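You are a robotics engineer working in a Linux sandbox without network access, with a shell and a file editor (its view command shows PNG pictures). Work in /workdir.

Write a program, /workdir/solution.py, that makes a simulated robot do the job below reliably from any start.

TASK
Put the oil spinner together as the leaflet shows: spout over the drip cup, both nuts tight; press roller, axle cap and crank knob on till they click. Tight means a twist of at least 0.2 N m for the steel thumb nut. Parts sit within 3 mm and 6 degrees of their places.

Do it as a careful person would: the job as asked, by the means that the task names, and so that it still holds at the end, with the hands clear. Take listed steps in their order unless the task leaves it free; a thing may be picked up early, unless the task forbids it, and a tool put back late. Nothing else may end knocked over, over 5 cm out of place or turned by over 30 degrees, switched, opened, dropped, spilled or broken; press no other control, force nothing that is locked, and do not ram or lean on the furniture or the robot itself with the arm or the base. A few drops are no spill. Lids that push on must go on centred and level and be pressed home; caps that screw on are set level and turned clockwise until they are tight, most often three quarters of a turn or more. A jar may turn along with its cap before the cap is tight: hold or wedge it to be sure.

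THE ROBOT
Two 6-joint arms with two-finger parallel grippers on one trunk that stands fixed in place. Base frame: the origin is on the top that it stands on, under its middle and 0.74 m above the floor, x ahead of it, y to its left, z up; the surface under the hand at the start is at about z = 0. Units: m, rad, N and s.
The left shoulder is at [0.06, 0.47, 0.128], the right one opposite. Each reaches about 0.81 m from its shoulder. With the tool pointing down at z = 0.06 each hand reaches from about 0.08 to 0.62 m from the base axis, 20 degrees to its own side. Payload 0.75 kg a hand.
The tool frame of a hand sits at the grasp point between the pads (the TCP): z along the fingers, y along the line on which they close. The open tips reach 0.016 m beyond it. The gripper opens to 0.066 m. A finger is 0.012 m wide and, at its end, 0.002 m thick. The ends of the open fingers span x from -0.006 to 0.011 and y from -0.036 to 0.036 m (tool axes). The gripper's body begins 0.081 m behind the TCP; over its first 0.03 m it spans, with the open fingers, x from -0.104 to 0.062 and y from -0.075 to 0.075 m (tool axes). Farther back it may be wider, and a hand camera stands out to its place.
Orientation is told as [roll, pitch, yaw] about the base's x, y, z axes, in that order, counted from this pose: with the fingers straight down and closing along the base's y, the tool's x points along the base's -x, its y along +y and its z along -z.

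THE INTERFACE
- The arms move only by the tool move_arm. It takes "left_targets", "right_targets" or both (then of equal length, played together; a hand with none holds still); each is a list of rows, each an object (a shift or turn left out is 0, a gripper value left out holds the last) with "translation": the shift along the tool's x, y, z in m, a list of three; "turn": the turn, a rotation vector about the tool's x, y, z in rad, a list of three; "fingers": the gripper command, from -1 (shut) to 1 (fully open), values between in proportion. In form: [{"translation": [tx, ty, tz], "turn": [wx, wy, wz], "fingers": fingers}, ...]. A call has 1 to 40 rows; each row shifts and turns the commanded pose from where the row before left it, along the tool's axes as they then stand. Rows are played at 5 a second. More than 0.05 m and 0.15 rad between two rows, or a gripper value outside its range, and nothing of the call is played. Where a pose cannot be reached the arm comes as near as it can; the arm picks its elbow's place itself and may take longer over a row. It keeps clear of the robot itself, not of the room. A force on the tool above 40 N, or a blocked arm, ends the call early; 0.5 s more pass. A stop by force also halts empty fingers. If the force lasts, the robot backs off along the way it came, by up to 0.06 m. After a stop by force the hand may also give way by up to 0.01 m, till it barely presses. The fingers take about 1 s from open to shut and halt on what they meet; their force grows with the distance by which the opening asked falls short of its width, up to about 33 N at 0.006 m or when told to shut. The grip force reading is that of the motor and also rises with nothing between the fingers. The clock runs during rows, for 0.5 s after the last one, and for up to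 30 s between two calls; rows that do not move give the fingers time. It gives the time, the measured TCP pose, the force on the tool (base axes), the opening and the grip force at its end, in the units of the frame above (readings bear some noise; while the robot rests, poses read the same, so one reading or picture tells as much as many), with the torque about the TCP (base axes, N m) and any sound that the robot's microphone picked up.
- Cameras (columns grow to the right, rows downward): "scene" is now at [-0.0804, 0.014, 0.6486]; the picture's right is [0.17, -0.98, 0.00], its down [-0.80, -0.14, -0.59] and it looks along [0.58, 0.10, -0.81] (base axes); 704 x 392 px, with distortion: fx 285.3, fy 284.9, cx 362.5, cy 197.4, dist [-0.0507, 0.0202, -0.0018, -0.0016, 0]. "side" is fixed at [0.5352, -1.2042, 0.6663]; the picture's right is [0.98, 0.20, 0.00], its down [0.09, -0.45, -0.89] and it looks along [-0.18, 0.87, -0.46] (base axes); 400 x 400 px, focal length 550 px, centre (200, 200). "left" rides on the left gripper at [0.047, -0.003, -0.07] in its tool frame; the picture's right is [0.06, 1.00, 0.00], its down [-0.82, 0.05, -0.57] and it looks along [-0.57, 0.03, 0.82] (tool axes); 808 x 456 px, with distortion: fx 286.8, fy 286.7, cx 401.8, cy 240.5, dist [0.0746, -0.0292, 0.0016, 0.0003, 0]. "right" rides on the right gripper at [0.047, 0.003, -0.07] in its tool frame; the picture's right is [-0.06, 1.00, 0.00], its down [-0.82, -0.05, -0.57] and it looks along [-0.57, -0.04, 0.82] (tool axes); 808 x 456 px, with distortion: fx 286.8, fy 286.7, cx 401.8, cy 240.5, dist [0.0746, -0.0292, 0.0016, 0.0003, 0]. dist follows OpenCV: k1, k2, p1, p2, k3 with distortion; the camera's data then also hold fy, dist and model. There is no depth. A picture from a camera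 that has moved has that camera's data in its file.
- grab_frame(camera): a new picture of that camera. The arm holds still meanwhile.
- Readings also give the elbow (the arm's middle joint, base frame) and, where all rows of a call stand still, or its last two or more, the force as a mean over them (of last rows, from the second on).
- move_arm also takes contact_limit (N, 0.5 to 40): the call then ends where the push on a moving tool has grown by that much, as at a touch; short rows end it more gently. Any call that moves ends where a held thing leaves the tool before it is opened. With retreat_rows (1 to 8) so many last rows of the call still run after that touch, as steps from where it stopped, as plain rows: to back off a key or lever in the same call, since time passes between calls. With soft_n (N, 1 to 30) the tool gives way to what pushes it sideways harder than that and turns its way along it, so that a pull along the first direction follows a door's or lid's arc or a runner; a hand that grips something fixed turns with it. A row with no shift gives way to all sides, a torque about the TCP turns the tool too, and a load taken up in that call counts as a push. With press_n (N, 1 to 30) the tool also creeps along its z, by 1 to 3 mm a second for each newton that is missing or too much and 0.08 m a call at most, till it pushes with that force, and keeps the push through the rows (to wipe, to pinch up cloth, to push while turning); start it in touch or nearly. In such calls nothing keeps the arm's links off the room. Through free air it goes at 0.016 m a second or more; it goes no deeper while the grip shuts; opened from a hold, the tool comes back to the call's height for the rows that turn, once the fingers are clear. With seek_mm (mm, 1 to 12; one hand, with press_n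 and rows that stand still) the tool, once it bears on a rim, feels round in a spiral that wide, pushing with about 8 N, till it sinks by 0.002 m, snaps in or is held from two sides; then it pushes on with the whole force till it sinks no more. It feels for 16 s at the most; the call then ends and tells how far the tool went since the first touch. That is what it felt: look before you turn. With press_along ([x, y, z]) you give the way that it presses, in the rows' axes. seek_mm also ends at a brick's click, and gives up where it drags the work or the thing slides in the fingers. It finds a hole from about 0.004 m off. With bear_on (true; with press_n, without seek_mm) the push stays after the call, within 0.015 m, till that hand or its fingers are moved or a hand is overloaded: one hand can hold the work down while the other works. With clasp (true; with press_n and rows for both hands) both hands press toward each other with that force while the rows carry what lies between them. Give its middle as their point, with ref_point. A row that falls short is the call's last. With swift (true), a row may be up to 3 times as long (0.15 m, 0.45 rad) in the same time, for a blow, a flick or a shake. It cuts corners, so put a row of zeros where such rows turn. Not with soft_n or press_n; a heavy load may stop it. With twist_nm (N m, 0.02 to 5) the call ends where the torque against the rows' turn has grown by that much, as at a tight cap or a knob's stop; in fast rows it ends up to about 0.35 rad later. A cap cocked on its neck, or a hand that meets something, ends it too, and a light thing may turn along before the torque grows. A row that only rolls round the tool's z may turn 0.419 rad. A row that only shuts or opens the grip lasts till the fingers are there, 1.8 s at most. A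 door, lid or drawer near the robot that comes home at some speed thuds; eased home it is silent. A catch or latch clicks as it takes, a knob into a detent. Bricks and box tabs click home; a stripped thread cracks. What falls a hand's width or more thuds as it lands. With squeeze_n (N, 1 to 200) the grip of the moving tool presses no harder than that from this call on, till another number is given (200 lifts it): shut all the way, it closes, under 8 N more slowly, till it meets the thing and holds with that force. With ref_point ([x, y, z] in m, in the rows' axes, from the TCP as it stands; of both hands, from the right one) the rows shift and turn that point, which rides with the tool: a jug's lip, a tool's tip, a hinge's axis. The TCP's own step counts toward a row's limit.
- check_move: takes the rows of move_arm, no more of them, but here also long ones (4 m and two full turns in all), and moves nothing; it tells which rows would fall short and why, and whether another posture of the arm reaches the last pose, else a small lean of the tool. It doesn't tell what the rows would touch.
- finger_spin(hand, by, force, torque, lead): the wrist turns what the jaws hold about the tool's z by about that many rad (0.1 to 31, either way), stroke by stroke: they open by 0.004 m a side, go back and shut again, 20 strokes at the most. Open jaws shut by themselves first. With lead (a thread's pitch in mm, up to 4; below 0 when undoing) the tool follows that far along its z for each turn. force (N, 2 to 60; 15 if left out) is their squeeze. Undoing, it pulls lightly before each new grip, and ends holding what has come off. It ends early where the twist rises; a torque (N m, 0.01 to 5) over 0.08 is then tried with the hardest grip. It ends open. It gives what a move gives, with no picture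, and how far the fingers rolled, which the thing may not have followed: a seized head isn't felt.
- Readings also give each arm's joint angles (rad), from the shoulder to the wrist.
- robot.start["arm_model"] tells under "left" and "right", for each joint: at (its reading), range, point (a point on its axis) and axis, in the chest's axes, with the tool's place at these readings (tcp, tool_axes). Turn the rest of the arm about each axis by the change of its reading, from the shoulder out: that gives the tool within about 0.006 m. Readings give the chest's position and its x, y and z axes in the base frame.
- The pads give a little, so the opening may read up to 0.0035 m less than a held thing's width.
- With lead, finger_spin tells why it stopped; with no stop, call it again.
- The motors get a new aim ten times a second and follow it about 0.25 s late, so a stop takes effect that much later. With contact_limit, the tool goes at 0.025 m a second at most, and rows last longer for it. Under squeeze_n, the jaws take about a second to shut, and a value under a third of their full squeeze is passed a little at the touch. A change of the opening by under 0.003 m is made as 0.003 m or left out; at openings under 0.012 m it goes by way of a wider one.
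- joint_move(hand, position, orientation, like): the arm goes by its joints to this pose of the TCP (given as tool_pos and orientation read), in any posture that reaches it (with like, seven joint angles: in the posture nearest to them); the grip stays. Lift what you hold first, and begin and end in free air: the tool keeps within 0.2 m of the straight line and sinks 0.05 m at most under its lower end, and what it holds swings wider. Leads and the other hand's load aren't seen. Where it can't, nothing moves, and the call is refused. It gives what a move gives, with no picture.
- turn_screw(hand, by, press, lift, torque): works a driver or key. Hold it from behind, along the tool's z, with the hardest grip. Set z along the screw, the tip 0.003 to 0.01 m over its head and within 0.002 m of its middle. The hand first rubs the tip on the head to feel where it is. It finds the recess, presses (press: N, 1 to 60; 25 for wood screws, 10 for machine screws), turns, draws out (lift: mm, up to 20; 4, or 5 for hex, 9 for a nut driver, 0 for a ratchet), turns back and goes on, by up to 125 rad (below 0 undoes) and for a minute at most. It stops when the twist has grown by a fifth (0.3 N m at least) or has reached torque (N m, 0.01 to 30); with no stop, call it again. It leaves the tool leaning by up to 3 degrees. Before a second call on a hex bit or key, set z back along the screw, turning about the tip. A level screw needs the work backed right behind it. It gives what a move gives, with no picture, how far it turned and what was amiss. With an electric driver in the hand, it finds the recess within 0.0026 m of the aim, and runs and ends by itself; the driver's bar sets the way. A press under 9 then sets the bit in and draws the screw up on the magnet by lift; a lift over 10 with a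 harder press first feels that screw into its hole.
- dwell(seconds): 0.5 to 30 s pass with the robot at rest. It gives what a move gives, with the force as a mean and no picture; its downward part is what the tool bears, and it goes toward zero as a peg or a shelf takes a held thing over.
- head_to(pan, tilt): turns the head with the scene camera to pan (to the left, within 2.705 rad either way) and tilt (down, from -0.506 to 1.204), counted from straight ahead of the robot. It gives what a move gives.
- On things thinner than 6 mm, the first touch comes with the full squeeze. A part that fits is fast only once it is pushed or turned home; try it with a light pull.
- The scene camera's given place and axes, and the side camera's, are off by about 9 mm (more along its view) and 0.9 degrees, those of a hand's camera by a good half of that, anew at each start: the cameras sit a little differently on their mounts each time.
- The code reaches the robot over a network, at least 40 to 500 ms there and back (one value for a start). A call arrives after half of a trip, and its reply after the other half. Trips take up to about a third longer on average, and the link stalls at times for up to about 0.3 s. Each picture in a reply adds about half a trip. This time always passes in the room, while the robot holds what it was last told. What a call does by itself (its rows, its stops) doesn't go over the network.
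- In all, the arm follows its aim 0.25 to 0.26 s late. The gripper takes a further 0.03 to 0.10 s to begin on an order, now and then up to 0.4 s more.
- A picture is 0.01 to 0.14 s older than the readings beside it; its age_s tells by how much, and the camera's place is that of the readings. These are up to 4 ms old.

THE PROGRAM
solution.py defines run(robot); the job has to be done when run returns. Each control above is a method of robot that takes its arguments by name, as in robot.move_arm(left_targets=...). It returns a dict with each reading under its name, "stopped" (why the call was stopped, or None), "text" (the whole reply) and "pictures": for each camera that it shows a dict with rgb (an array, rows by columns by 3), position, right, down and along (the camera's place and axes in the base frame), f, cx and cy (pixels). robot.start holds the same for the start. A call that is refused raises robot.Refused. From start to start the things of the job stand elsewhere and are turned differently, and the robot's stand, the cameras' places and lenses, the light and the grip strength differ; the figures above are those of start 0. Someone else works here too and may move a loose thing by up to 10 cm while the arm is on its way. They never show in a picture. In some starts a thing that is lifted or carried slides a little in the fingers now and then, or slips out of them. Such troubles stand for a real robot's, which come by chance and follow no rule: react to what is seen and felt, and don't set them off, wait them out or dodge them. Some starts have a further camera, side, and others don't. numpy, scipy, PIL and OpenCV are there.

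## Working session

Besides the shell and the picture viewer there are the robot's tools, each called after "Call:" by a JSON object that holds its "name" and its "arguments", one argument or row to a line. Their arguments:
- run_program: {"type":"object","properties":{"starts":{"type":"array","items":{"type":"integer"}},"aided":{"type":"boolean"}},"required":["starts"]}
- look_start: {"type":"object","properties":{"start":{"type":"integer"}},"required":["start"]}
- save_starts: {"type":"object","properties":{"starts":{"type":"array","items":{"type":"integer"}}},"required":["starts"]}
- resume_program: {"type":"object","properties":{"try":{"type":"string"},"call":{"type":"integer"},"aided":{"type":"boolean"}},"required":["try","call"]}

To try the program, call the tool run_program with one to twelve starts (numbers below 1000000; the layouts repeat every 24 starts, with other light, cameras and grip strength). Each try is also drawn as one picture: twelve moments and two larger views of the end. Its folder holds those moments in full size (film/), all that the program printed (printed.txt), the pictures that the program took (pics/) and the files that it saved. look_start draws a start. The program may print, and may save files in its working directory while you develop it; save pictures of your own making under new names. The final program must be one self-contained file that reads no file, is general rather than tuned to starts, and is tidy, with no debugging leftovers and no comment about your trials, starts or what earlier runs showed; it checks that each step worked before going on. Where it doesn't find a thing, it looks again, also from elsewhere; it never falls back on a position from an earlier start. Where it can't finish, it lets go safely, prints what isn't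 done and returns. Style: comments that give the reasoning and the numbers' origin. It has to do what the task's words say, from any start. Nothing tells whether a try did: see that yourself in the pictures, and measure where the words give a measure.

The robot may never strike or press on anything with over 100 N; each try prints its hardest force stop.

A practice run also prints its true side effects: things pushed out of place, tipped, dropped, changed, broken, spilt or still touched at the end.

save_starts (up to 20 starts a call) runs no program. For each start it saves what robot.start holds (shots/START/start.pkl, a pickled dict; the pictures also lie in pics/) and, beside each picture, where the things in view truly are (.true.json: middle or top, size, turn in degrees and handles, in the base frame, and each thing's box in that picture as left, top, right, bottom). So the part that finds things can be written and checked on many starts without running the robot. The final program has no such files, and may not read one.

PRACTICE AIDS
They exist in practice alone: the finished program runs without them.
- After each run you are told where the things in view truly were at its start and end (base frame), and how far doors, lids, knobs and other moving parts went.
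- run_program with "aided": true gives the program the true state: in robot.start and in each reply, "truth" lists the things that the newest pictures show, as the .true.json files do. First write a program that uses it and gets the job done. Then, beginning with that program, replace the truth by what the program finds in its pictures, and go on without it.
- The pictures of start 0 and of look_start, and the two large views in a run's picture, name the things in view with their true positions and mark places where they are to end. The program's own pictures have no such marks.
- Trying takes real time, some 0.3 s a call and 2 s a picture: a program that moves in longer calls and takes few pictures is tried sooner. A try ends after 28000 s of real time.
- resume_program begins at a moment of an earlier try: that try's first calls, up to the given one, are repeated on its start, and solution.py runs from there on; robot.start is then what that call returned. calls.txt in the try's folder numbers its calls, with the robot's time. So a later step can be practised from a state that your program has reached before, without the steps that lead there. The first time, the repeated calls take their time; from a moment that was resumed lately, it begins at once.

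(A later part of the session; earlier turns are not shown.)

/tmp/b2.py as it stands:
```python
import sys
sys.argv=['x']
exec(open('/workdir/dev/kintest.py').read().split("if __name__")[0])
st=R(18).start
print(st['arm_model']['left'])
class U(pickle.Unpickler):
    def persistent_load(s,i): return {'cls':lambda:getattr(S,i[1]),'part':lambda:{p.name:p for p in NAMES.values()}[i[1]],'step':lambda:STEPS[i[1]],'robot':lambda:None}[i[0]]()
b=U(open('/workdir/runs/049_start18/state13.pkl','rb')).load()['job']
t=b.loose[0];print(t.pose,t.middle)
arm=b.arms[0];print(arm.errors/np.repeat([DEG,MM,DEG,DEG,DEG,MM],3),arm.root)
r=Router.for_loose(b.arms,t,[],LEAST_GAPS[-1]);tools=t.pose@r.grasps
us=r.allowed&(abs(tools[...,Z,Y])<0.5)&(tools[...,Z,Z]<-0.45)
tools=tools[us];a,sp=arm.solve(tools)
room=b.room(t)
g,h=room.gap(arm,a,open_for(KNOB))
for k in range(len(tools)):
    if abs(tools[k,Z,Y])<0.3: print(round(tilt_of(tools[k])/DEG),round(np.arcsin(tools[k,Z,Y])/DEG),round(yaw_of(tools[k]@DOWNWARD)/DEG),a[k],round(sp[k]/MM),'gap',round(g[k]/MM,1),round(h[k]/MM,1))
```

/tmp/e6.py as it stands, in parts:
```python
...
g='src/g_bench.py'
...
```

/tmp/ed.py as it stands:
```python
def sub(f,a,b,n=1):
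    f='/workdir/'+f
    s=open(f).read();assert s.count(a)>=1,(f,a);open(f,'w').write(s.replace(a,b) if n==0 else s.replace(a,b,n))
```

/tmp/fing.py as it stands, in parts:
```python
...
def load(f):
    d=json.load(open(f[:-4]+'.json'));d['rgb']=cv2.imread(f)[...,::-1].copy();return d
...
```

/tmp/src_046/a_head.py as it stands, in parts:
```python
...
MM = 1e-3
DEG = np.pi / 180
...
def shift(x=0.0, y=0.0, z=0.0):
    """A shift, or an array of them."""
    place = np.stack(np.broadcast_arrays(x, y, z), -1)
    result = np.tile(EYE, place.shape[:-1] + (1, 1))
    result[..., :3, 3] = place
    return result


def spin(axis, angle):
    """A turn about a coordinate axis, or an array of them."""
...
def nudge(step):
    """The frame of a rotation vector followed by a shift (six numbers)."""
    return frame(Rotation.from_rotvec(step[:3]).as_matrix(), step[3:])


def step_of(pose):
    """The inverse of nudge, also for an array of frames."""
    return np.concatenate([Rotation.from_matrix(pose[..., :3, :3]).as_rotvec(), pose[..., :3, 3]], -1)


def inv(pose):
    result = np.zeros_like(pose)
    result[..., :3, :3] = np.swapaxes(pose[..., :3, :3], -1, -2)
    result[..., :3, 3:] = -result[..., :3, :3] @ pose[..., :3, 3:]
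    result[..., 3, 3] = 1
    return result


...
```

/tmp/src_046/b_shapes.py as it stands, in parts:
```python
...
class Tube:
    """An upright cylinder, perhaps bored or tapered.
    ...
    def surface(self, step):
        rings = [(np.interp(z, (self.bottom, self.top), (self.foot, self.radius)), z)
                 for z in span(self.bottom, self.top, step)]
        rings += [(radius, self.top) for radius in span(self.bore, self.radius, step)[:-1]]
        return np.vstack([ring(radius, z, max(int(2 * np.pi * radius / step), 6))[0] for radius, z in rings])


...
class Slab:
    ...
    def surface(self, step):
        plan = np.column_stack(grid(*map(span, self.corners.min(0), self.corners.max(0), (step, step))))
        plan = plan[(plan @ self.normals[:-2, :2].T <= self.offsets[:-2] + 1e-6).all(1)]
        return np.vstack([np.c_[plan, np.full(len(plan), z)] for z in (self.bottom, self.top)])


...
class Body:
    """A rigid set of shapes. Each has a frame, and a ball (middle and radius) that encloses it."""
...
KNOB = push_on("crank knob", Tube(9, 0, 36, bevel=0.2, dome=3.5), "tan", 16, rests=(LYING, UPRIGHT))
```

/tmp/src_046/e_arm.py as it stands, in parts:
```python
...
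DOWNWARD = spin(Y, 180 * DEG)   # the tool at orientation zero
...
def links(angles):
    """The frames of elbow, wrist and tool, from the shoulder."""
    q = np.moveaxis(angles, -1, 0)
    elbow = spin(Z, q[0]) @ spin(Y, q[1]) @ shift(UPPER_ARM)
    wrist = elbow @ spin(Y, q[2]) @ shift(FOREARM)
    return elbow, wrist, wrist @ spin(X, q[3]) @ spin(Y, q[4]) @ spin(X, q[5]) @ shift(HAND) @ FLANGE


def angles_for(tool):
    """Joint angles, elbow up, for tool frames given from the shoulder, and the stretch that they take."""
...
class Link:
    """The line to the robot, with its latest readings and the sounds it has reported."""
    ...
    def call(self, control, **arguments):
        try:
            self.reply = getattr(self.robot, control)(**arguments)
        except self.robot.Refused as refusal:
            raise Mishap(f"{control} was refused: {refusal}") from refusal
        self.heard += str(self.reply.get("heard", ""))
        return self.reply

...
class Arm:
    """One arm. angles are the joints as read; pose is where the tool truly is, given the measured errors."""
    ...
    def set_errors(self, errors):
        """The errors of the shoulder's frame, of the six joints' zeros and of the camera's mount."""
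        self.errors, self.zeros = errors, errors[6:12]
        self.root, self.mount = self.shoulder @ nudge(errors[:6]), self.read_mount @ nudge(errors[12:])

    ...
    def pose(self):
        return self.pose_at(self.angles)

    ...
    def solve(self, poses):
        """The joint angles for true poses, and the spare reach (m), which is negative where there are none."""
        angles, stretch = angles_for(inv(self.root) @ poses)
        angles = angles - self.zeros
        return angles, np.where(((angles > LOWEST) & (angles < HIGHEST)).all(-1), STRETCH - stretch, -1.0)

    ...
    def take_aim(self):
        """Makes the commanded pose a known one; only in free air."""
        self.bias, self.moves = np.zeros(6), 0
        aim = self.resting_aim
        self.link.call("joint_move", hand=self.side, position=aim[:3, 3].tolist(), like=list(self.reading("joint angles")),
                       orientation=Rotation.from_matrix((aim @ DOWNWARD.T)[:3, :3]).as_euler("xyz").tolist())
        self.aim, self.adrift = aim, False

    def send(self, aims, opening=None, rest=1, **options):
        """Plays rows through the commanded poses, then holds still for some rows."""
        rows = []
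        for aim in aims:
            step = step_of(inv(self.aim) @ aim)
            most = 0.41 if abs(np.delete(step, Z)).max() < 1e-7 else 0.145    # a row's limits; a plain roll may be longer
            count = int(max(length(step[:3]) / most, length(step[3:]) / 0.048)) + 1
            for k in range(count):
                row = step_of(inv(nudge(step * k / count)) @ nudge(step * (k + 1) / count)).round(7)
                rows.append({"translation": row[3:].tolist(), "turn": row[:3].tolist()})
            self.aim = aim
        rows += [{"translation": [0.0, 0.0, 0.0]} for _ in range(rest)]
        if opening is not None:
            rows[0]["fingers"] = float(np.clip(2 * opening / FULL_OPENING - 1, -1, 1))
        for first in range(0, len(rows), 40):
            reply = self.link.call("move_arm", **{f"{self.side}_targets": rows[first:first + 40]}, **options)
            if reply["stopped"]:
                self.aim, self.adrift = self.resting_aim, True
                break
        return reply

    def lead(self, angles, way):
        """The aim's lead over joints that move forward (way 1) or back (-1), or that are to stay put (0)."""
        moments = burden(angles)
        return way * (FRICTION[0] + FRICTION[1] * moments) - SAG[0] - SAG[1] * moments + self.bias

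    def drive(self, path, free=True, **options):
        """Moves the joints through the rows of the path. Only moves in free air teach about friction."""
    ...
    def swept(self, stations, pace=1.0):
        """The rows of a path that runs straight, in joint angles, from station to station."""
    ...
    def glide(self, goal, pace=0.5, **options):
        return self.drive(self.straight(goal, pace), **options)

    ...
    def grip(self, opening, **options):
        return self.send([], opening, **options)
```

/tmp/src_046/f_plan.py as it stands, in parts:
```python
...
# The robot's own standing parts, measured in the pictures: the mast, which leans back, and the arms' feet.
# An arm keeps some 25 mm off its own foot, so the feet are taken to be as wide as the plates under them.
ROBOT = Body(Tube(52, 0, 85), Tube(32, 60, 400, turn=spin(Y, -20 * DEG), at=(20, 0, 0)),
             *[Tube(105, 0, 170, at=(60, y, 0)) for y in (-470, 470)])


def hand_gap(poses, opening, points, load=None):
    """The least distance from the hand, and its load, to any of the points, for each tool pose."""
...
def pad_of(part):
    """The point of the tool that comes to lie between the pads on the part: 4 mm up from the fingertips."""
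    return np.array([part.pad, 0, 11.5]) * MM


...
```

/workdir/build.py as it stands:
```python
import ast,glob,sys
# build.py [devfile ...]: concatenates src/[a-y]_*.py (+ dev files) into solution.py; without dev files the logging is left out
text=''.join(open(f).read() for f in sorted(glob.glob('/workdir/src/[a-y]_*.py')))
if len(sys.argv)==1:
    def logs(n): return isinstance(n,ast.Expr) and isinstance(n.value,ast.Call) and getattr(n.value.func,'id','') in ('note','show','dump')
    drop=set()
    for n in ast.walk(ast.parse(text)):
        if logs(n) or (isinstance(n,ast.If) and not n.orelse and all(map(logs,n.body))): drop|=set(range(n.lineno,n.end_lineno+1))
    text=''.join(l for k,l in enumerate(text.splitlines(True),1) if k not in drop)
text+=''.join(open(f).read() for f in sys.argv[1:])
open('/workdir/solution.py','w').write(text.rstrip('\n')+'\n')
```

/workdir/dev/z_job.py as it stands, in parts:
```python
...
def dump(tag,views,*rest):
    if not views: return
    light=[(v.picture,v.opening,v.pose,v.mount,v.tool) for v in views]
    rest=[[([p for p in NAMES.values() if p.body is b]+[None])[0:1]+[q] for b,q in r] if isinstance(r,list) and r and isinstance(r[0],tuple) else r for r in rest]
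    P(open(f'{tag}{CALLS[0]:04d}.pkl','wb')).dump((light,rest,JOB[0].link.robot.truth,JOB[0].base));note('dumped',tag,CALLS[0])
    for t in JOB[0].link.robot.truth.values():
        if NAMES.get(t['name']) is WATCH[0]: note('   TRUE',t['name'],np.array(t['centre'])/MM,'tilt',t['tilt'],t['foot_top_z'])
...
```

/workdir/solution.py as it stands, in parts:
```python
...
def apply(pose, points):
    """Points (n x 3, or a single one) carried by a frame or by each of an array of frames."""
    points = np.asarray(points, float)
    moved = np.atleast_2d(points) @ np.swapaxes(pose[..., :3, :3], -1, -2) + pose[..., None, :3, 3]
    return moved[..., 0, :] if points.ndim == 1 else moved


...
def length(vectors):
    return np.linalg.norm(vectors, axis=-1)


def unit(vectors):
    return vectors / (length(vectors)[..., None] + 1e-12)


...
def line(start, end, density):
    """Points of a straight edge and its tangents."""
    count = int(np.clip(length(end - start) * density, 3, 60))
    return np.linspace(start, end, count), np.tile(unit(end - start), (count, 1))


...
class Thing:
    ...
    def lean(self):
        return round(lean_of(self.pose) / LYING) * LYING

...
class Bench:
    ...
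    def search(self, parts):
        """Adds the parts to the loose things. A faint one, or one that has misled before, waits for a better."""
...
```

View /tmp/k18.png

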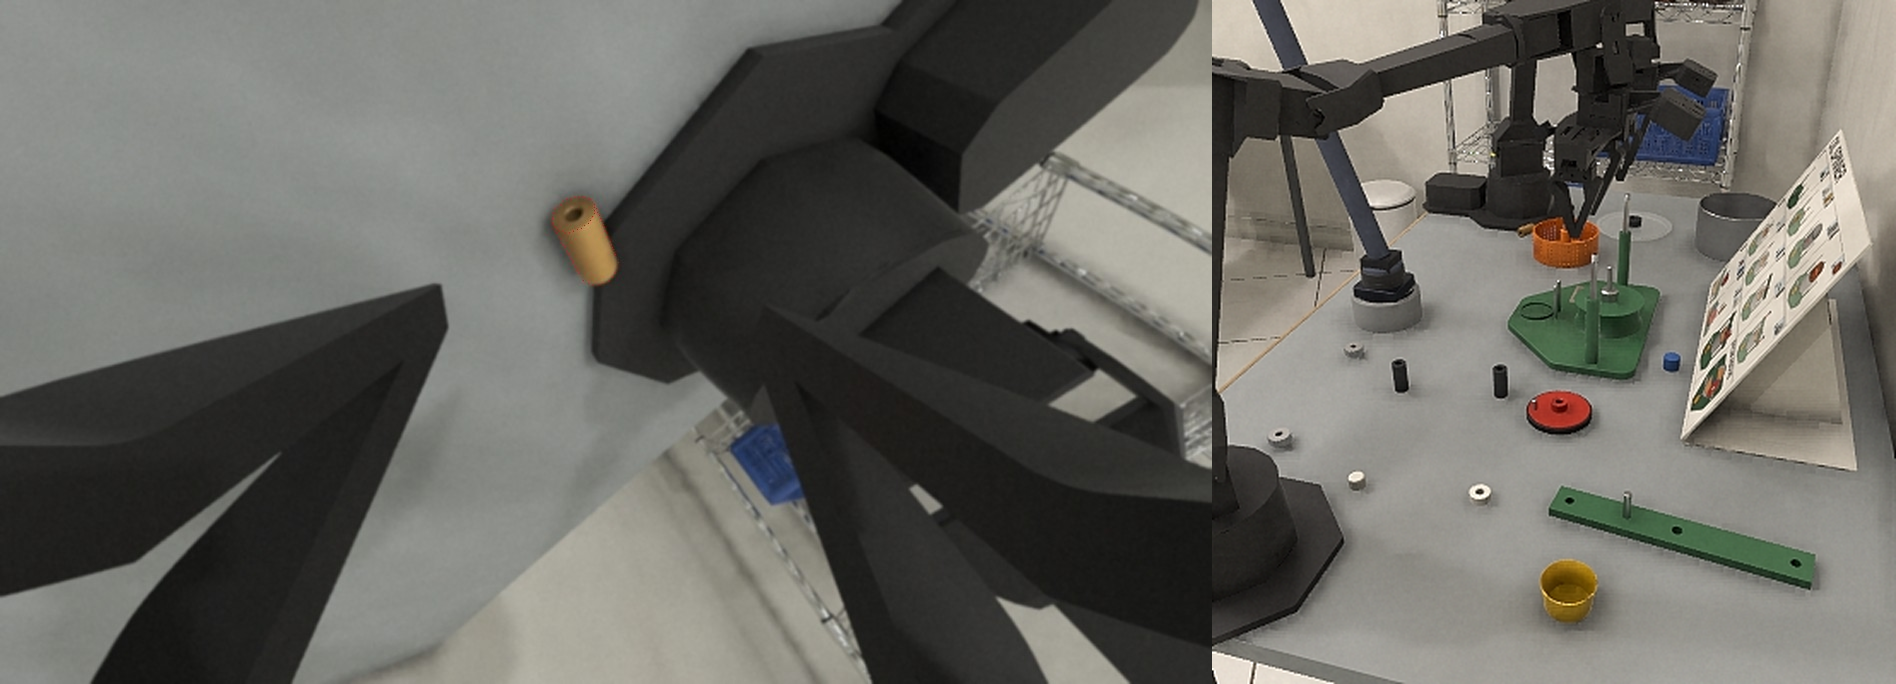

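```bash
cd /workdir && grep -rhn ">>.*short\|>>.*body\|>>.*reach" runs/*/log.txt | cut -c1-330 | head -8; grep -rl ">>.*short\|>>.*body" runs/*/log.txt | head; cat > dev/z_probe.py <<'EOF'

def run(robot):
    link=Link(robot);arm=Arm(link,'left');other=Arm(link,'right')
    for a in (arm,other):
        a.take_aim();a.drive(a.swept([a.angles,a.solve(a.root@shift(0.2,0,0.19)@DOWNWARD)[0]]))
    arm.grip(32*MM)
    out=[];g=np.random.default_rng(2)
    cone=Body(Tube(70,0,80,foot=108,at=(60,470,0)),Tube(45,80,170,at=(60,470,0))).surface(0.006)
    for b0 in (-100,-78,-55,-25):
      for head in (180,100,40):
        out_dir=np.array([np.cos(b0*DEG),np.sin(b0*DEG),0])
        start=shift(*(np.array([0.06,0.47,0.16])+0.2*out_dir))@spin(Z,(b0+head+180)*DEG)@DOWNWARD
        q=arm.solve(start)[0]
        arm.drive(arm.swept([arm.angles,q]))
        n=0
        for k in range(3000):
            r=g.uniform(0.08,0.16);b=b0*DEG+g.uniform(-0.2,0.2)
            hd=(b0+head+180)*DEG+g.uniform(-0.6,0.6)
            out_dir=np.array([np.cos(b),np.sin(b),0]);lean=g.uniform(-15,45)*DEG
            tip=np.array([0.06,0.47,0])+r*out_dir+[0,0,g.choice([0.006,0.006,0.02,0.06])]
            Rm=nudge(np.r_[lean*np.cross([0,0,1],out_dir),0,0,0])@spin(Z,hd)@DOWNWARD
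            goal=shift(*tip)@Rm@shift(z=-0.0115)
            a=angles_for(inv(arm.shoulder)@goal)[0]
            if abs(a[5])>2.95 or abs(a[5]-q[5])>1.5 or not -0.008<hand_gap(goal[None],0.032,cone)[0]<0.022: continue
            st=step_of(inv(arm.aim)@goal)
            try: rep=robot.check_move(left_targets=[{'translation':st[3:].tolist(),'turn':st[:3].tolist()}]);txt=rep['text']
            except robot.Refused as e: txt='REFUSED '+str(e)
            out.append((goal,txt));n+=1
            if n==45: break
    pickle.dump(out,open('probe.pkl','wb'))
    # what a move that falls short says, and where the next row counts from
    q=arm.solve(shift(0.06+0.15,0.47-0.1,0.14)@spin(Z,-35*DEG)@DOWNWARD)[0];arm.drive(arm.swept([arm.angles,q]));p0=arm.pose
    goal=shift(-0.075,0.05,-0.06)@arm.pose
    r=arm.glide(goal,0.3,free=False);print(r['stopped'],[l for l in r['text'].split('\n') if 'hand' in l or 'short' in l],(arm.pose-goal)[:3,3]/MM)
    r=arm.send([p0]);print(r['stopped'],[l for l in r['text'].split('\n') if 'hand' in l or 'short' in l],(arm.pose-p0)[:3,3]/MM)
EOF
python build.py dev/z_note.py dev/z_probe.py
```

```text
19:   >> 94 move_arm right hand out of reach, approached as far as the arm can: row 4 (row 4: the arm would meet the robot's body; short by 0.004 m and 0.0 rad)
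497:   >> 443 move_arm right hand out of reach, approached as far as the arm can: row 4 (row 4: joint 5 at its end (1 is at the shoulder); short by 0.008 m and 0.0 rad)
435:   >> 399 move_arm left hand out of reach, approached as far as the arm can: row 2 (row 2: joint 5 at its end (1 is at the shoulder); short by 0.007 m and 0.0 rad)
437:   >> 401 move_arm left hand out of reach, approached as far as the arm can: row 2 (row 2: joint 5 at its end (1 is at the shoulder); short by 0.004 m and 0.0 rad)
439:   >> 403 move_arm left hand out of reach, approached as far as the arm can: row 1 (row 1: joint 5 at its end (1 is at the shoulder); short by 0.012 m and 0.017 rad)
583:   >> 491 move_arm left hand out of reach, approached as far as the arm can: row 4 (row 4: the arm would meet the robot's body; short by 0.013 m and 0.0 rad)
595:   >> 507 move_arm left hand out of reach, approached as far as the arm can: row 6 (row 6: the arm would meet the robot's body; short by 0.004 m and 0.0 rad)
607:   >> 523 move_arm left hand out of reach, approached as far as the arm can: row 5 (row 5: the arm would meet the robot's body; short by 0.009 m and 0.0 rad)
runs/016_start0/log.txt
runs/023_start0/log.txt
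runs/023_start10/log.txt
runs/031_start11/log.txt
```

Call:
{"name": "run_program", "arguments": {
  "starts": [18],
  "aided": true
}}

```text
start 18: the program ran to its end; ended at 238 s after 560 calls; force stops 0; side effects: none; picture: runs/051_start18/film.png
truly, at the start (base frame, m): spinner base middle [0.284, 0.05, 0.084], turned -90.0 degrees; drip cup middle [0.389, -0.44, 0.014], turned -60.0 degrees; bearing bush middle [0.268, -0.334, 0.005], turned 95.0 degrees; spinner drum middle [0.484, 0.417, 0.04], turned -177.0 degrees; spinner basket middle [0.2, 0.293, 0.048], turned 178.0 degrees; spinner lid middle [0.295, 0.445, 0.011], turned -90.0 degrees; spacer sleeve middle [0.228, -0.149, 0.02], turned 89.0 degrees; spacer sleeve middle [0.101, -0.17, 0.02], turned -145.0 degrees; bridge bar middle [0.472, -0.336, 0.021], turned 173.0 degrees; hand wheel middle [0.31, -0.172, 0.013], turned -162.0 degrees; steel thumb nut middle [0.003, -0.111, 0.007], turned 0.0 degrees; steel thumb nut middle [0.015, -0.308, 0.007], turned -170.0 degrees; drive roller middle [0.428, -0.028, 0.009], turned -93.0 degrees; axle cap middle [0.134, -0.349, 0.007], turned 44.0 degrees; crank knob middle [0.107, 0.362, 0.009], turned 66.0 degrees; oil spinner leaflet middle [0.555, 0.023, 0.133], turned -90.0 degrees
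truly, at the end (base frame, m): spinner base middle [0.284, 0.05, 0.084], turned -90.0 degrees; drip cup middle [0.389, -0.44, 0.014], turned -60.0 degrees; bearing bush middle [0.268, -0.334, 0.005], turned 95.0 degrees; spinner drum middle [0.484, 0.417, 0.04], turned -177.0 degrees; spinner basket middle [0.2, 0.293, 0.048], turned 178.0 degrees; spinner lid middle [0.295, 0.445, 0.011], turned -90.0 degrees; spacer sleeve middle [0.228, -0.149, 0.02], turned 89.0 degrees; spacer sleeve middle [0.101, -0.17, 0.02], turned -145.0 degrees; bridge bar middle [0.472, -0.336, 0.021], turned 173.0 degrees; hand wheel middle [0.31, -0.172, 0.013], turned -162.0 degrees; steel thumb nut middle [0.003, -0.111, 0.007], turned 0.0 degrees; steel thumb nut middle [0.015, -0.308, 0.007], turned -170.0 degrees; drive roller middle [0.428, -0.028, 0.009], turned -93.0 degrees; axle cap middle [0.134, -0.349, 0.007], turned 44.0 degrees; crank knob middle [0.107, 0.362, 0.009], turned 66.0 degrees
None ["left hand out of reach, approached as far as the arm can: row 7 (row 7: the arm would meet the robot's body; short by 0.003 m and 0.0 rad)"] [ 29.3 -19.2  21.3]
None [] [ 23.8 -17.7  17.1]
```

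```bash
cd /workdir && cat > /tmp/b4.py <<'EOF'
import sys,re,collections
sys.path.insert(0,'/workdir')
from solution import *
out=pickle.load(open('runs/050_start18/probe.pkl','rb'))+pickle.load(open('runs/051_start18/probe.pkl','rb'))
print(len(out))
out=[(g,t) for g,t in out if 'joint' not in t and 'REFUSED' not in t]
G=np.array([g for g,_ in out]);ok=np.array([t=='every row is in reach' for _,t in out]);print(len(ok),ok.sum())
short=np.array([0 if o else float(re.search(r'short by ([\d.]+) m',t)[1]) for o,(_,t) in zip(ok,out)])
res=[]
def gap(r,z0,z1,foot=None): return hand_gap(G,0.032,Body(Tube(r,z0,z1,foot=foot,at=(60,470,0))).surface(0.009))
P={(f,r,h):gap(r,0,h,f) for f in (105,110,115,120,125) for r in (70,80,90,100) for h in (60,80,95)}
C={(r,h):gap(r,0,h) for r in (40,50,60,70) for h in (130,170)}
for p,gp in P.items():
    for c,gc in C.items():
        g=np.minimum(gp,gc)
        res.append((int(((g>0)&~ok).sum()+((g<=0)&ok).sum()),int(((g>0)&~ok).sum()),int(((g<=0)&ok).sum()),p,c))
for r in sorted(res)[:12]: print(r)
print()
for r in sorted(res,key=lambda r:(4*r[1]+r[2]))[:8]: print(r)
_,_,_,p,c=min(res);g=np.minimum(P[p],C[c])
for k in np.flatnonzero((g>0)!=ok)[:70]: print(ok[k],short[k],round(P[p][k]/MM),round(C[c][k]/MM),np.round(angles_for(inv(shift(0.06,0.47,0.128))@G[k])[0],2),np.round(G[k][2,3]/MM))
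EOF
python /tmp/b4.py
```

```text
800
732 218
(78, 36, 42, (115, 100, 95), (60, 170))
(79, 42, 37, (115, 100, 95), (50, 170))
(80, 35, 45, (120, 100, 95), (60, 170))
(80, 46, 34, (115, 100, 95), (40, 130))
(80, 46, 34, (115, 100, 95), (50, 130))
(81, 39, 42, (115, 100, 95), (70, 130))
(81, 41, 40, (120, 100, 95), (50, 170))
(81, 46, 35, (115, 100, 95), (40, 170))
(82, 43, 39, (110, 100, 95), (60, 170))
(82, 45, 37, (115, 100, 95), (60, 130))
(82, 45, 37, (120, 100, 95), (40, 130))
(82, 45, 37, (120, 100, 95), (50, 130))

(94, 21, 73, (125, 100, 95), (70, 170))
(86, 25, 61, (120, 100, 95), (70, 170))
(84, 26, 58, (115, 100, 95), (70, 170))
(88, 31, 57, (125, 100, 95), (60, 170))
(80, 35, 45, (120, 100, 95), (60, 170))
(78, 36, 42, (115, 100, 95), (60, 170))
(88, 33, 55, (110, 100, 95), (70, 170))
(91, 34, 57, (125, 100, 95), (70, 130))
True 0.0 -1 30 [-1.21 -1.32  2.31  0.    1.26  0.36] 19.0
True 0.0 -4 21 [-1.2  -1.75  2.53  0.    0.91 -0.02] 20.0
True 0.0 -1 25 [-1.08 -1.63  2.46 -0.    1.    0.23] 18.0
True 0.0 -1 25 [-1.06 -1.39  2.34 -0.    1.2   0.56] 17.0
True 0.0 -10 4 [-1.12 -1.77  2.56 -0.    0.76  0.61] 16.0
True 0.0 -6 21 [-1.18 -1.52  2.42  0.    1.07  0.44] 15.0
True 0.0 -9 10 [-1.22 -1.55  2.4  -0.    1.05  0.94] 19.0
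True 0.0 -8 15 [-1.22 -1.79  2.57 -0.    0.74  0.43] 16.0
True 0.0 -4 26 [-1.05 -1.26  2.3  -0.    1.27  0.26] 13.0
True 0.0 -4 23 [-1.25 -1.62  2.45 -0.    0.96  1.75] 18.0
True 0.0 -1 25 [-1.07 -1.6   2.45 -0.    1.03  0.22] 18.0
True 0.0 -5 8 [-1.17 -1.68  2.47 -0.    0.87  0.82] 20.0
True 0.0 -1 29 [-1.24 -1.19  2.26  0.    1.33 -0.07] 13.0
True 0.0 -1 25 [-1.23 -1.31  2.29  0.    1.27  0.69] 18.0
True 0.0 5 -1 [-1.18 -1.73  2.52  0.    0.81 -2.71] 18.0
True 0.0 -1 16 [-1.17 -1.69  2.49  0.    0.86 -2.37] 17.0
True 0.0 -1 16 [-1.13 -1.29  2.31  0.    1.25 -2.8 ] 14.0
True 0.0 -2 -1 [-1.15 -1.71  2.5  -0.    0.92 -2.58] 20.0
True 0.0 -2 23 [-1.18 -1.21  2.29 -0.    1.33 -2.98] 16.0
True 0.0 -7 -5 [-1.09 -1.83  2.59  0.    0.75 -2.55] 19.0
False 0.021 3 30 [-1.56 -1.61  2.3  -0.    1.41  0.08] 70.0
True 0.0 -5 21 [-1.93 -1.79  2.56  0.    0.81 -0.21] 17.0
False 0.013 6 3 [-1.68 -2.04  2.49 -0.    1.19  0.01] 71.0
False 0.019 2 30 [-1.76 -1.34  2.26 -0.    1.31  1.58] 29.0
False 0.016 2 27 [-1.72 -1.58  2.28  0.    1.41  2.02] 70.0
False 0.004 1 20 [-1.75 -1.36  2.32 -0.    1.2   2.54] 16.0
False 0.014 7 14 [-1.89 -1.71  2.33 -0.    1.32  2.23] 71.0
False 0.022 2 22 [-1.71 -1.63  2.32 -0.    1.41  2.58] 70.0
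True 0.0 7 -3 [-1.76 -1.71  2.5  -0.    0.84  2.8 ] 17.0
True 0.0 -13 7 [-1.22 -1.78  2.55 -0.    0.81  0.53] 17.0
True 0.0 4 -12 [-1.29 -2.23  2.58  0.    1.06 -0.05] 71.0
False 0.005 3 22 [-1.31 -1.64  2.31 -0.    1.38 -0.54] 70.0
True 0.0 9 -3 [-1.44 -2.18  2.56  0.    1.03 -0.06] 71.0
True 0.0 -4 15 [-1.17 -1.43  2.35 -0.    1.14  0.76] 16.0
False 0.018 2 30 [-1.45 -1.29  2.26 -0.    1.36  0.11] 28.0
True 0.0 -4 24 [-1.3  -1.73  2.53 -0.    0.89 -0.12] 17.0
False 0.007 6 30 [-1.41 -1.49  2.24 -0.    1.47  0.45] 69.0
False 0.012 3 9 [-1.51 -1.85  2.4   0.    1.26  0.44] 71.0
True 0.0 -4 13 [-1.33 -1.6   2.43 -0.    0.94  1.02] 17.0
True 0.0 -4 20 [-1.43 -1.67  2.47 -0.    0.88  1.24] 17.0
True 0.0 -10 18 [-1.5  -1.69  2.49 -0.    0.89  1.34] 17.0
True 0.0 -9 17 [-1.21 -1.63  2.46 -0.    0.96  1.85] 17.0
True 0.0 -7 11 [-1.55 -1.65  2.46 -0.    0.9   1.04] 17.0
True 0.0 0 20 [-1.34 -1.52  2.36 -0.    1.19  2.4 ] 30.0
True 0.0 6 -5 [-1.2  -1.58  2.45 -0.    1.04  2.94] 17.0
True 0.0 7 -4 [-1.35 -1.9   2.42  0.    1.22  2.62] 71.0
True 0.0 -5 13 [-1.45 -1.68  2.49 -0.    0.87  2.22] 17.0
False 0.007 1 19 [-1.17 -1.4   2.34 -0.    1.17  2.52] 16.0
False 0.036 0 28 [-0.89 -1.55  2.3   0.    1.46  0.05] 69.0
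False 0.007 4 30 [-0.98 -1.58  2.28  0.    1.42  0.38] 70.0
False 0.012 3 30 [-1.11 -1.55  2.38  0.    1.18 -0.1 ] 30.0
False 0.026 2 30 [-1.03 -1.32  2.27  0.    1.33 -0.44] 29.0
False 0.024 3 30 [-0.91 -1.45  2.24 -0.    1.51  0.16] 69.0
False 0.007 7 0 [-1.12 -2.09  2.51 -0.    1.15  0.05] 71.0
True 0.0 -1 16 [-1.13 -1.57  2.41  0.    0.98 -0.69] 17.0
False 0.028 2 30 [-0.8  -1.38  2.32 -0.    1.18  1.52] 16.0
True 0.0 -5 12 [-1.14 -1.52  2.39 -0.    1.04  0.9 ] 17.0
False 0.021 2 9 [-0.91 -1.85  2.4  -0.    1.25  1.37] 71.0
False 0.009 7 2 [-0.81 -1.89  2.41 -0.    1.19  2.04] 71.0
False 0.026 3 14 [-0.87 -1.71  2.35  0.    1.36  2.69] 70.0
False 0.003 2 30 [-0.93 -1.32  2.28  0.    1.22  1.92] 15.0
False 0.01 5 2 [-1.02 -1.94  2.44 -0.    1.17  2.38] 71.0
False 0.009 9 5 [-1.05 -1.81  2.38  0.    1.26  2.52] 71.0
True 0.0 -4 19 [-0.49 -1.66  2.47  0.    0.91 -0.5 ] 17.0
False 0.007 4 30 [-0.47 -1.31  2.28 -0.    1.24 -0.58] 15.0
False 0.017 6 5 [-0.57 -1.82  2.37 -0.    1.24  1.1 ] 71.0
False 0.017 6 6 [-0.41 -1.78  2.36  0.    1.27  1.01] 71.0
False 0.032 1 30 [-0.55 -1.32  2.26  0.    1.32  1.61] 29.0
True 0.0 -3 13 [-0.55 -1.62  2.44 -0.    0.91  0.8 ] 17.0
False 0.015 6 0 [-0.53 -1.87  2.4  -0.    1.2   1.07] 71.0
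```

```bash
cd /workdir && cat > /tmp/b5.py <<'EOF'
import sys,re,collections
sys.path.insert(0,'/workdir')
from solution import *
out=pickle.load(open('runs/050_start18/probe.pkl','rb'))+pickle.load(open('runs/051_start18/probe.pkl','rb'))
out=[(g,t) for g,t in out if 'joint' not in t and 'REFUSED' not in t]
G=np.array([g for g,_ in out]);ok=np.array([t=='every row is in reach' for _,t in out])
tips=np.stack([apply(G,(0.004,s*0.017,0.0115)) for s in(-1,1)],1)-[0.06,0.47,0]
r=length(tips[...,:2]);k=r.argmin(1);tip=tips[np.arange(len(G)),k];r=r.min(1)
bear=np.arctan2(tip[:,1],tip[:,0])/DEG
out_dir=unit(tip*[1,1,0]);lean=np.arcsin(-(G[:,:3,2]*out_dir).sum(1))/DEG
im=np.full((700,1500,3),255,np.uint8)
for j,(z0,z1) in enumerate(((-1,0.012),(0.012,0.035),(0.035,1))):
    m=(tip[:,2]>z0)&(tip[:,2]<=z1)
    for x in range(70,180,10): cv2.line(im,(j*500+int((x-65)*4),0),(j*500+int((x-65)*4),350),(220,220,220));cv2.putText(im,str(x),(j*500+int((x-65)*4)-10,345),0,0.35,(0,0,0))
    for y in range(-10,50,10): cv2.putText(im,str(y),(j*500,int(260-y*5)),0,0.35,(0,0,0))
    for y in range(-110,0,20): cv2.putText(im,str(y),(j*500,int(360-y*2.8)),0,0.35,(0,0,0))
    for a,b,c,o in zip(r[m],lean[m],bear[m],ok[m]):
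        cv2.circle(im,(j*500+int((a*1000-65)*4),int(260-b*5)),3,(0,160,0) if o else (0,0,255),-1)
        if b>15: cv2.circle(im,(j*500+int((a*1000-65)*4),int(360-c*2.8)),3,(0,160,0) if o else (0,0,255),-1)
cv2.imwrite('/tmp/b5.png',im)
EOF
python /tmp/b5.py
```

```text
(no output)
```

View /tmp/b5.png

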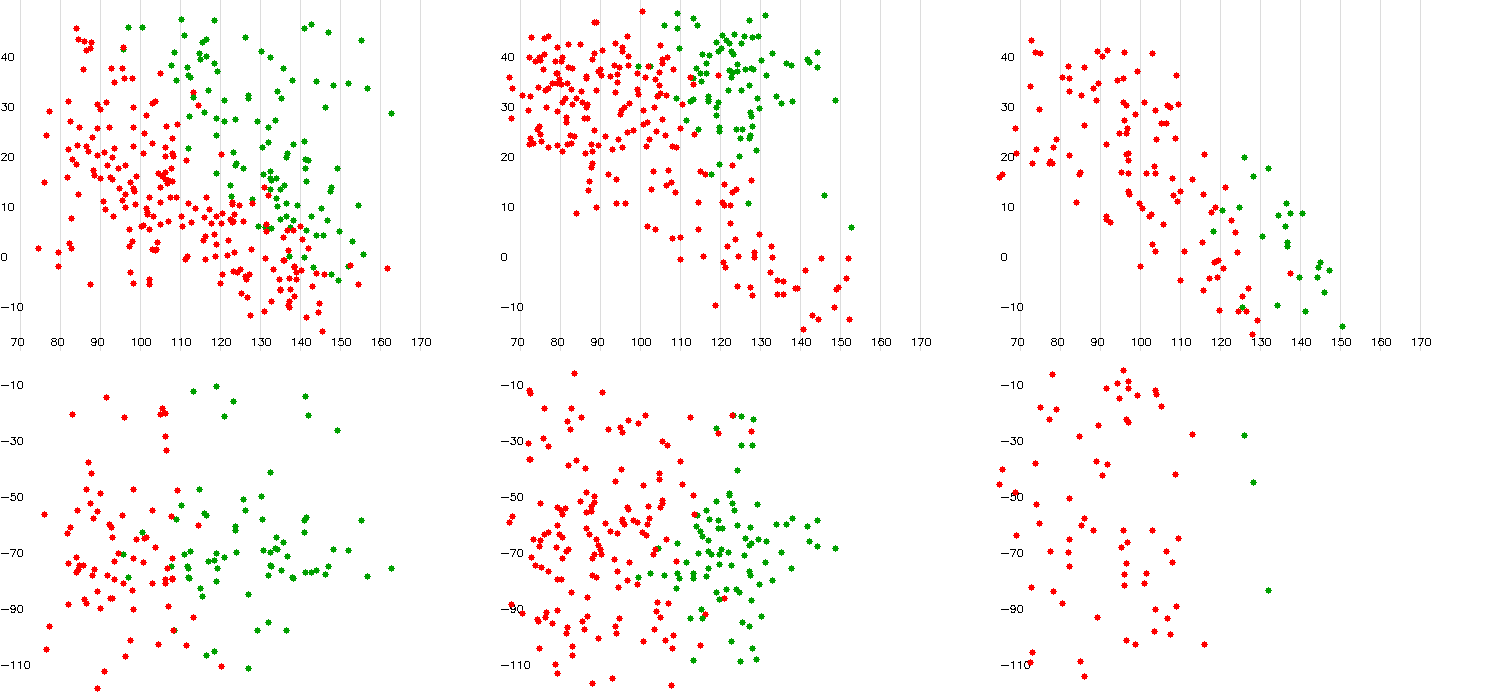

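```bash
cd /workdir && python - <<'EOF'
import sys
sys.path.insert(0,'/tmp')
from ed import sub
sub('src/f_plan.py','''# An arm keeps some 25 mm off its own foot, so the feet are taken to be as wide as the plates under them.
ROBOT = Body(Tube(52, 0, 85), Tube(32, 60, 400, turn=spin(Y, -20 * DEG), at=(20, 0, 0)),
             *[Tube(105, 0, 170, at=(60, y, 0)) for y in (-470, 470)])
''','''# An arm keeps well off its own foot, so the feet are taken to be nearly as wide as the plates under them.
ROBOT = Body(Tube(52, 0, 85), Tube(32, 60, 400, turn=spin(Y, -20 * DEG), at=(20, 0, 0)),
             *[Tube(*sizes, at=(60, y, 0), foot=foot) for y in (-470, 470)
               for *sizes, foot in ((92, 0, 90, 105), (55, 90, 170, 55))])
''')
sub('src/e_arm.py','''        for first in range(0, len(rows), 40):
            reply = self.link.call("move_arm", **{f"{self.side}_targets": rows[first:first + 40]}, **options)
            if reply["stopped"]:
                self.aim, self.adrift = self.resting_aim, True
                break
        return reply
''','''        astray = False    # what a row falls short by is dropped from the commanded pose, too
        for first in range(0, len(rows), 40):
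            reply = self.link.call("move_arm", **{f"{self.side}_targets": rows[first:first + 40]}, **options)
            astray |= "out of reach" in reply["text"]
            if reply["stopped"]:
                break
        if reply["stopped"] or astray:
            self.aim, self.adrift = self.resting_aim, True
        return reply
''')
EOF
dev/mk.sh 14; sed -i 's/^st=R(18).start/st=None/; s/^print(st.*//; s/^arm=b.arms\[0\];.*/arm=b.arms[0];b.robot_cloud=ROBOT.surface(0.012)/; s/if abs(tools\[k,Z,Y\])<0.3:/if sp[k]>0 and g[k]>-0.008:/' /tmp/b2.py; python /tmp/b2.py; cat > /tmp/b6.py <<'EOF'
import sys,re
sys.path.insert(0,'/workdir')
from solution import *
out=pickle.load(open('runs/050_start18/probe.pkl','rb'))+pickle.load(open('runs/051_start18/probe.pkl','rb'))
out=[(g,t) for g,t in out if 'joint' not in t and 'REFUSED' not in t]
G=np.array([g for g,_ in out]);ok=np.array([t=='every row is in reach' for _,t in out])
g=hand_gap(G,0.032,ROBOT.surface(0.012))/MM
for a in range(-8,30,4): m=(g>=a)&(g<a+4);print(a,m.sum(),ok[m].mean() if m.any() else '')
EOF
python /tmp/b6.py
```

```text
[[-0.   -0.91  0.4   0.1 ]
 [-0.    0.4   0.91  0.35]
 [-1.   -0.   -0.    0.01]
 [ 0.    0.    0.    1.  ]] [0.11 0.36 0.01]
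25 15 59 [-1.27 -1.48  2.38  0.07  1.17 -2.43] 371 gap 0.6 1.6
40 15 54 [-1.43 -1.28  2.27  0.13  1.31 -2.6 ] 340 gap 6.4 0.6
55 15 46 [-1.53 -1.09  2.18  0.19  1.45 -2.69] 316 gap 6.2 -5.1
-5 30 69 [-0.68 -1.5   2.43 -0.28  1.15 -1.7 ] 384 gap -7.8 -0.2
10 30 61 [-0.92 -1.44  2.36 -0.14  1.2  -1.96] 365 gap 1.5 -0.8
25 30 53 [-1.13 -1.32  2.29 -0.02  1.28 -2.17] 344 gap 3.1 -2.1
40 30 43 [-1.31 -1.17  2.2   0.06  1.39 -2.33] 320 gap 8.7 -3.1
55 30 31 [-1.44 -1.02  2.13  0.14  1.51 -2.43] 301 gap 7.3 -23.7
-60 15 -90 [-1.75 -1.02  2.2   0.29  1.44 -0.15] 320 gap 3.7 -44.4
-45 15 -99 [-1.77 -1.24  2.32  0.31  1.28 -0.13] 353 gap 3.5 -9.4
-60 0 -114 [-1.66 -1.02  2.17  0.24  1.45  0.14] 313 gap 5.3 -38.3
-45 0 -114 [-1.62 -1.24  2.28  0.22  1.29  0.2 ] 342 gap 5.2 -2.0
-30 0 -114 [-1.55 -1.47  2.39  0.19  1.14  0.29] 374 gap -2.5 6.5
-60 -15 -138 [-1.57 -0.99  2.14  0.19  1.48  0.42] 304 gap 6.4 -44.4
-45 -15 -128 [-1.49 -1.19  2.22  0.14  1.35  0.5 ] 327 gap 6.7 -9.4
-30 -15 -122 [-1.37 -1.38  2.32  0.07  1.21  0.62] 353 gap 3.6 2.0
-15 -15 -118 [-1.17 -1.57  2.43 -0.02  1.09  0.84] 385 gap -7.7 3.0
-45 -30 -140 [-1.38 -1.1   2.16  0.07  1.42  0.76] 310 gap 8.3 -15.5
-30 -30 -130 [-1.23 -1.25  2.23 -0.01  1.31  0.89] 330 gap 9.0 -1.9
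-15 -30 -121 [-1.03 -1.39  2.32 -0.11  1.22  1.08] 355 gap 2.5 -0.9
0 -30 -114 [-0.8  -1.48  2.4  -0.25  1.16  1.33] 375 gap -5.9 0.3
-8 65 0.03076923076923077
-4 88 0.07954545454545454
0 89 0.2247191011235955
4 66 0.45454545454545453
8 65 0.7692307692307693
12 43 0.9534883720930233
16 27 1.0
20 14 1.0
24 9 1.0
28 16 1.0
```

```bash
cd /workdir && cat > /tmp/b7.py <<'EOF'
exec(open('/tmp/b2.py').read().split('r=Router')[0])
import pickle
pickle.dump((b.arms[0].errors,t.pose),open('/tmp/knob.pkl','wb'));print(repr(b.arms[0].errors.round(5).tolist()),t.pose.round(5).tolist())
EOF
python /tmp/b7.py | tail -1 > /tmp/knob.txt; python - <<'EOF'
txt=open('/tmp/knob.txt').read().strip();e,p=txt.split('] [[');e+=']';p='[['+p
open('/workdir/dev/z_probe.py','w').write(f'''

def run(robot):
    link=Link(robot);arm=Arm(link,'left');other=Arm(link,'right');arm.set_errors(np.array({e}));pose=np.array({p})
    for a in (arm,other):
        a.take_aim();a.drive(a.swept([a.angles,a.solve(a.root@shift(0.2,0,0.19)@DOWNWARD)[0]]))
    arm.grip(32*MM)
    mid=apply(pose,(0,0,0.018));ax=pose[:3,2];hd0=np.arctan2(ax[1],ax[0]);print(mid,hd0/DEG,length(mid[:2]-[0.06,0.47]))
    for hd,sg in ((hd0+np.pi,-1),(hd0,1)):
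        q=arm.solve(shift(0.15,0.29,0.15)@spin(Z,hd+(0.3 if sg>0 else 0))@DOWNWARD)[0]
        arm.drive(arm.swept([arm.angles,q]))
        for tilt in (15,20,25,30,35,40,45):
            line=f'{{sg*tilt}}: '
            for off in (-6,-3,0,3,6,9):
                goal=shift(*(mid-off*MM*ax))@spin(Z,hd)@spin(Y,-sg*tilt*DEG)@DOWNWARD@shift(*-pad_of(KNOB))
                q=arm.solve(goal)[0];aim=arm.shoulder@links(q+arm.lead(q,0))[2]
                st=step_of(inv(arm.aim)@aim)
                txt=robot.check_move(left_targets=[{{'translation':st[3:].tolist(),'turn':st[:3].tolist()}}])['text']
                line+=' ok  ' if 'every' in txt else ' J' +txt.split('short by ')[1][2:5] if 'joint' in txt else ' B'+txt.split('short by ')[1][2:5]
                line+=f'({{hand_gap(goal[None],0.032,ROBOT.surface(0.012))[0]/MM:.0f}})'
            print(line,q,(aim-goal)[:3,3]/MM)
''')
EOF
python build.py dev/z_note.py dev/z_probe.py
```

```text
(no output)
```

Call:
{"name": "run_program", "arguments": {
  "starts": [18],
  "aided": true
}}

```text
start 18: the program ran to its end; ended at 49 s after 91 calls; force stops 0; side effects: none; picture: runs/052_start18/film.png
truly, at the start (base frame, m): spinner base middle [0.284, 0.05, 0.084], turned -90.0 degrees; drip cup middle [0.389, -0.44, 0.014], turned -60.0 degrees; bearing bush middle [0.268, -0.334, 0.005], turned 95.0 degrees; spinner drum middle [0.484, 0.417, 0.04], turned -177.0 degrees; spinner basket middle [0.2, 0.293, 0.048], turned 178.0 degrees; spinner lid middle [0.295, 0.445, 0.011], turned -90.0 degrees; spacer sleeve middle [0.228, -0.149, 0.02], turned 89.0 degrees; spacer sleeve middle [0.101, -0.17, 0.02], turned -145.0 degrees; bridge bar middle [0.472, -0.336, 0.021], turned 173.0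 degrees; hand wheel middle [0.31, -0.172, 0.013], turned -162.0 degrees; steel thumb nut middle [0.003, -0.111, 0.007], turned 0.0 degrees; steel thumb nut middle [0.015, -0.308, 0.007], turned -170.0 degrees; drive roller middle [0.428, -0.028, 0.009], turned -93.0 degrees; axle cap middle [0.134, -0.349, 0.007], turned 44.0 degrees; crank knob middle [0.107, 0.362, 0.009], turned 66.0 degrees; oil spinner leaflet middle [0.555, 0.023, 0.133], turned -90.0 degrees
truly, at the end (base frame, m): spinner base middle [0.284, 0.05, 0.084], turned -90.0 degrees; drip cup middle [0.389, -0.44, 0.014], turned -60.0 degrees; bearing bush middle [0.268, -0.334, 0.005], turned 95.0 degrees; spinner drum middle [0.484, 0.417, 0.04], turned -177.0 degrees; spinner basket middle [0.2, 0.293, 0.048], turned 178.0 degrees; spinner lid middle [0.295, 0.445, 0.011], turned -90.0 degrees; spacer sleeve middle [0.228, -0.149, 0.02], turned 89.0 degrees; spacer sleeve middle [0.101, -0.17, 0.02], turned -145.0 degrees; bridge bar middle [0.472, -0.336, 0.021], turned 173.0 degrees; hand wheel middle [0.31, -0.172, 0.013], turned -162.0 degrees; steel thumb nut middle [0.003, -0.111, 0.007], turned 0.0 degrees; steel thumb nut middle [0.015, -0.308, 0.007], turned -170.0 degrees; drive roller middle [0.428, -0.028, 0.009], turned -93.0 degrees; axle cap middle [0.134, -0.349, 0.007], turned 44.0 degrees; crank knob middle [0.107, 0.362, 0.009], turned 66.0 degrees
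[0.11 0.36 0.01] 66.1538617664877 0.11687350275711426
-15:  B036(-21) B034(-21) B032(-19) B03 (-17) B028(-15) B025(-14) [-1.43 -1.69  2.5   0.12  1.    0.46] [-4.24 -1.29  4.05]
-20:  B034(-19) B032(-17) B029(-16) B027(-13) B024(-10) B022(-10) [-1.48 -1.62  2.47  0.15  1.04  0.39] [-4.38 -1.03  4.16]
-25:  B031(-15) B028(-12) B026(-10) B023(-10) B021(-9) B017(-6) [-1.52 -1.54  2.43  0.17  1.09  0.33] [-4.52 -0.85  4.31]
-30:  B027(-10) B025(-10) B022(-9) B019(-6) B014(-3) B006(-0) [-1.55 -1.46  2.39  0.19  1.14  0.29] [-4.67 -0.73  4.49]
-35:  B022(-9) B017(-6) B009(-3) ok  (0) ok  (1) ok  (2) [-1.58 -1.38  2.35  0.2   1.2   0.25] [-4.81 -0.66  4.68]
-40:  B013(-3) B004(0) ok  (1) ok  (2) ok  (5) ok  (6) [-1.6  -1.31  2.31  0.21  1.25  0.22] [-4.95 -0.65  4.88]
-45:  B004(1) ok  (2) ok  (3) ok  (4) ok  (5) ok  (6) [-1.62 -1.23  2.27  0.22  1.3   0.19] [-5.09 -0.67  5.08]
15:  B038(-21) B036(-20) B034(-17) B033(-15) B032(-12) B029(-10) [-1.4  -1.73  2.52  0.13  1.01 -2.66] [-4.57 -1.06  3.9 ]
20:  B036(-17) B035(-14) B032(-12) B031(-10) B028(-10) B026(-8) [-1.46 -1.65  2.48  0.16  1.06 -2.74] [-4.71 -0.75  4.02]
25:  B033(-13) B032(-11) B03 (-10) B027(-8) B023(-5) B021(-3) [-1.5  -1.57  2.44  0.18  1.11 -2.79] [-4.84 -0.51  4.2 ]
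30:  B031(-10) B029(-8) B026(-5) B022(-3) B019(-2) B014(0) [-1.54 -1.49  2.4   0.2   1.16 -2.84] [-4.97 -0.35  4.4 ]
35:  B025(-5) B021(-4) B017(-3) B012(-0) B006(3) ok  (5) [-1.57 -1.42  2.36  0.21  1.21 -2.88] [-5.09 -0.25  4.62]
40:  B016(-4) B012(-1) B008(2) B003(3) ok  (5) ok  (6) [-1.59 -1.34  2.32  0.22  1.26 -2.91] [-5.22 -0.21  4.85]
45:  B011(0) B006(1) ok  (3) ok  (4) ok  (5) ok  (6) [-1.62 -1.26  2.29  0.23  1.31 -2.94] [-5.34 -0.21  5.09]
```

```bash
cd /workdir && cat runs/052_start18/printed.txt
```

```text
[0.11 0.36 0.01] 66.1538617664877 0.11687350275711426
-15:  B036(-21) B034(-21) B032(-19) B03 (-17) B028(-15) B025(-14) [-1.43 -1.69  2.5   0.12  1.    0.46] [-4.24 -1.29  4.05]
-20:  B034(-19) B032(-17) B029(-16) B027(-13) B024(-10) B022(-10) [-1.48 -1.62  2.47  0.15  1.04  0.39] [-4.38 -1.03  4.16]
-25:  B031(-15) B028(-12) B026(-10) B023(-10) B021(-9) B017(-6) [-1.52 -1.54  2.43  0.17  1.09  0.33] [-4.52 -0.85  4.31]
-30:  B027(-10) B025(-10) B022(-9) B019(-6) B014(-3) B006(-0) [-1.55 -1.46  2.39  0.19  1.14  0.29] [-4.67 -0.73  4.49]
-35:  B022(-9) B017(-6) B009(-3) ok  (0) ok  (1) ok  (2) [-1.58 -1.38  2.35  0.2   1.2   0.25] [-4.81 -0.66  4.68]
-40:  B013(-3) B004(0) ok  (1) ok  (2) ok  (5) ok  (6) [-1.6  -1.31  2.31  0.21  1.25  0.22] [-4.95 -0.65  4.88]
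-45:  B004(1) ok  (2) ok  (3) ok  (4) ok  (5) ok  (6) [-1.62 -1.23  2.27  0.22  1.3   0.19] [-5.09 -0.67  5.08]
15:  B038(-21) B036(-20) B034(-17) B033(-15) B032(-12) B029(-10) [-1.4  -1.73  2.52  0.13  1.01 -2.66] [-4.57 -1.06  3.9 ]
20:  B036(-17) B035(-14) B032(-12) B031(-10) B028(-10) B026(-8) [-1.46 -1.65  2.48  0.16  1.06 -2.74] [-4.71 -0.75  4.02]
25:  B033(-13) B032(-11) B03 (-10) B027(-8) B023(-5) B021(-3) [-1.5  -1.57  2.44  0.18  1.11 -2.79] [-4.84 -0.51  4.2 ]
30:  B031(-10) B029(-8) B026(-5) B022(-3) B019(-2) B014(0) [-1.54 -1.49  2.4   0.2   1.16 -2.84] [-4.97 -0.35  4.4 ]
35:  B025(-5) B021(-4) B017(-3) B012(-0) B006(3) ok  (5) [-1.57 -1.42  2.36  0.21  1.21 -2.88] [-5.09 -0.25  4.62]
40:  B016(-4) B012(-1) B008(2) B003(3) ok  (5) ok  (6) [-1.59 -1.34  2.32  0.22  1.26 -2.91] [-5.22 -0.21  4.85]
45:  B011(0) B006(1) ok  (3) ok  (4) ok  (5) ok  (6) [-1.62 -1.26  2.29  0.23  1.31 -2.94] [-5.34 -0.21  5.09]
```

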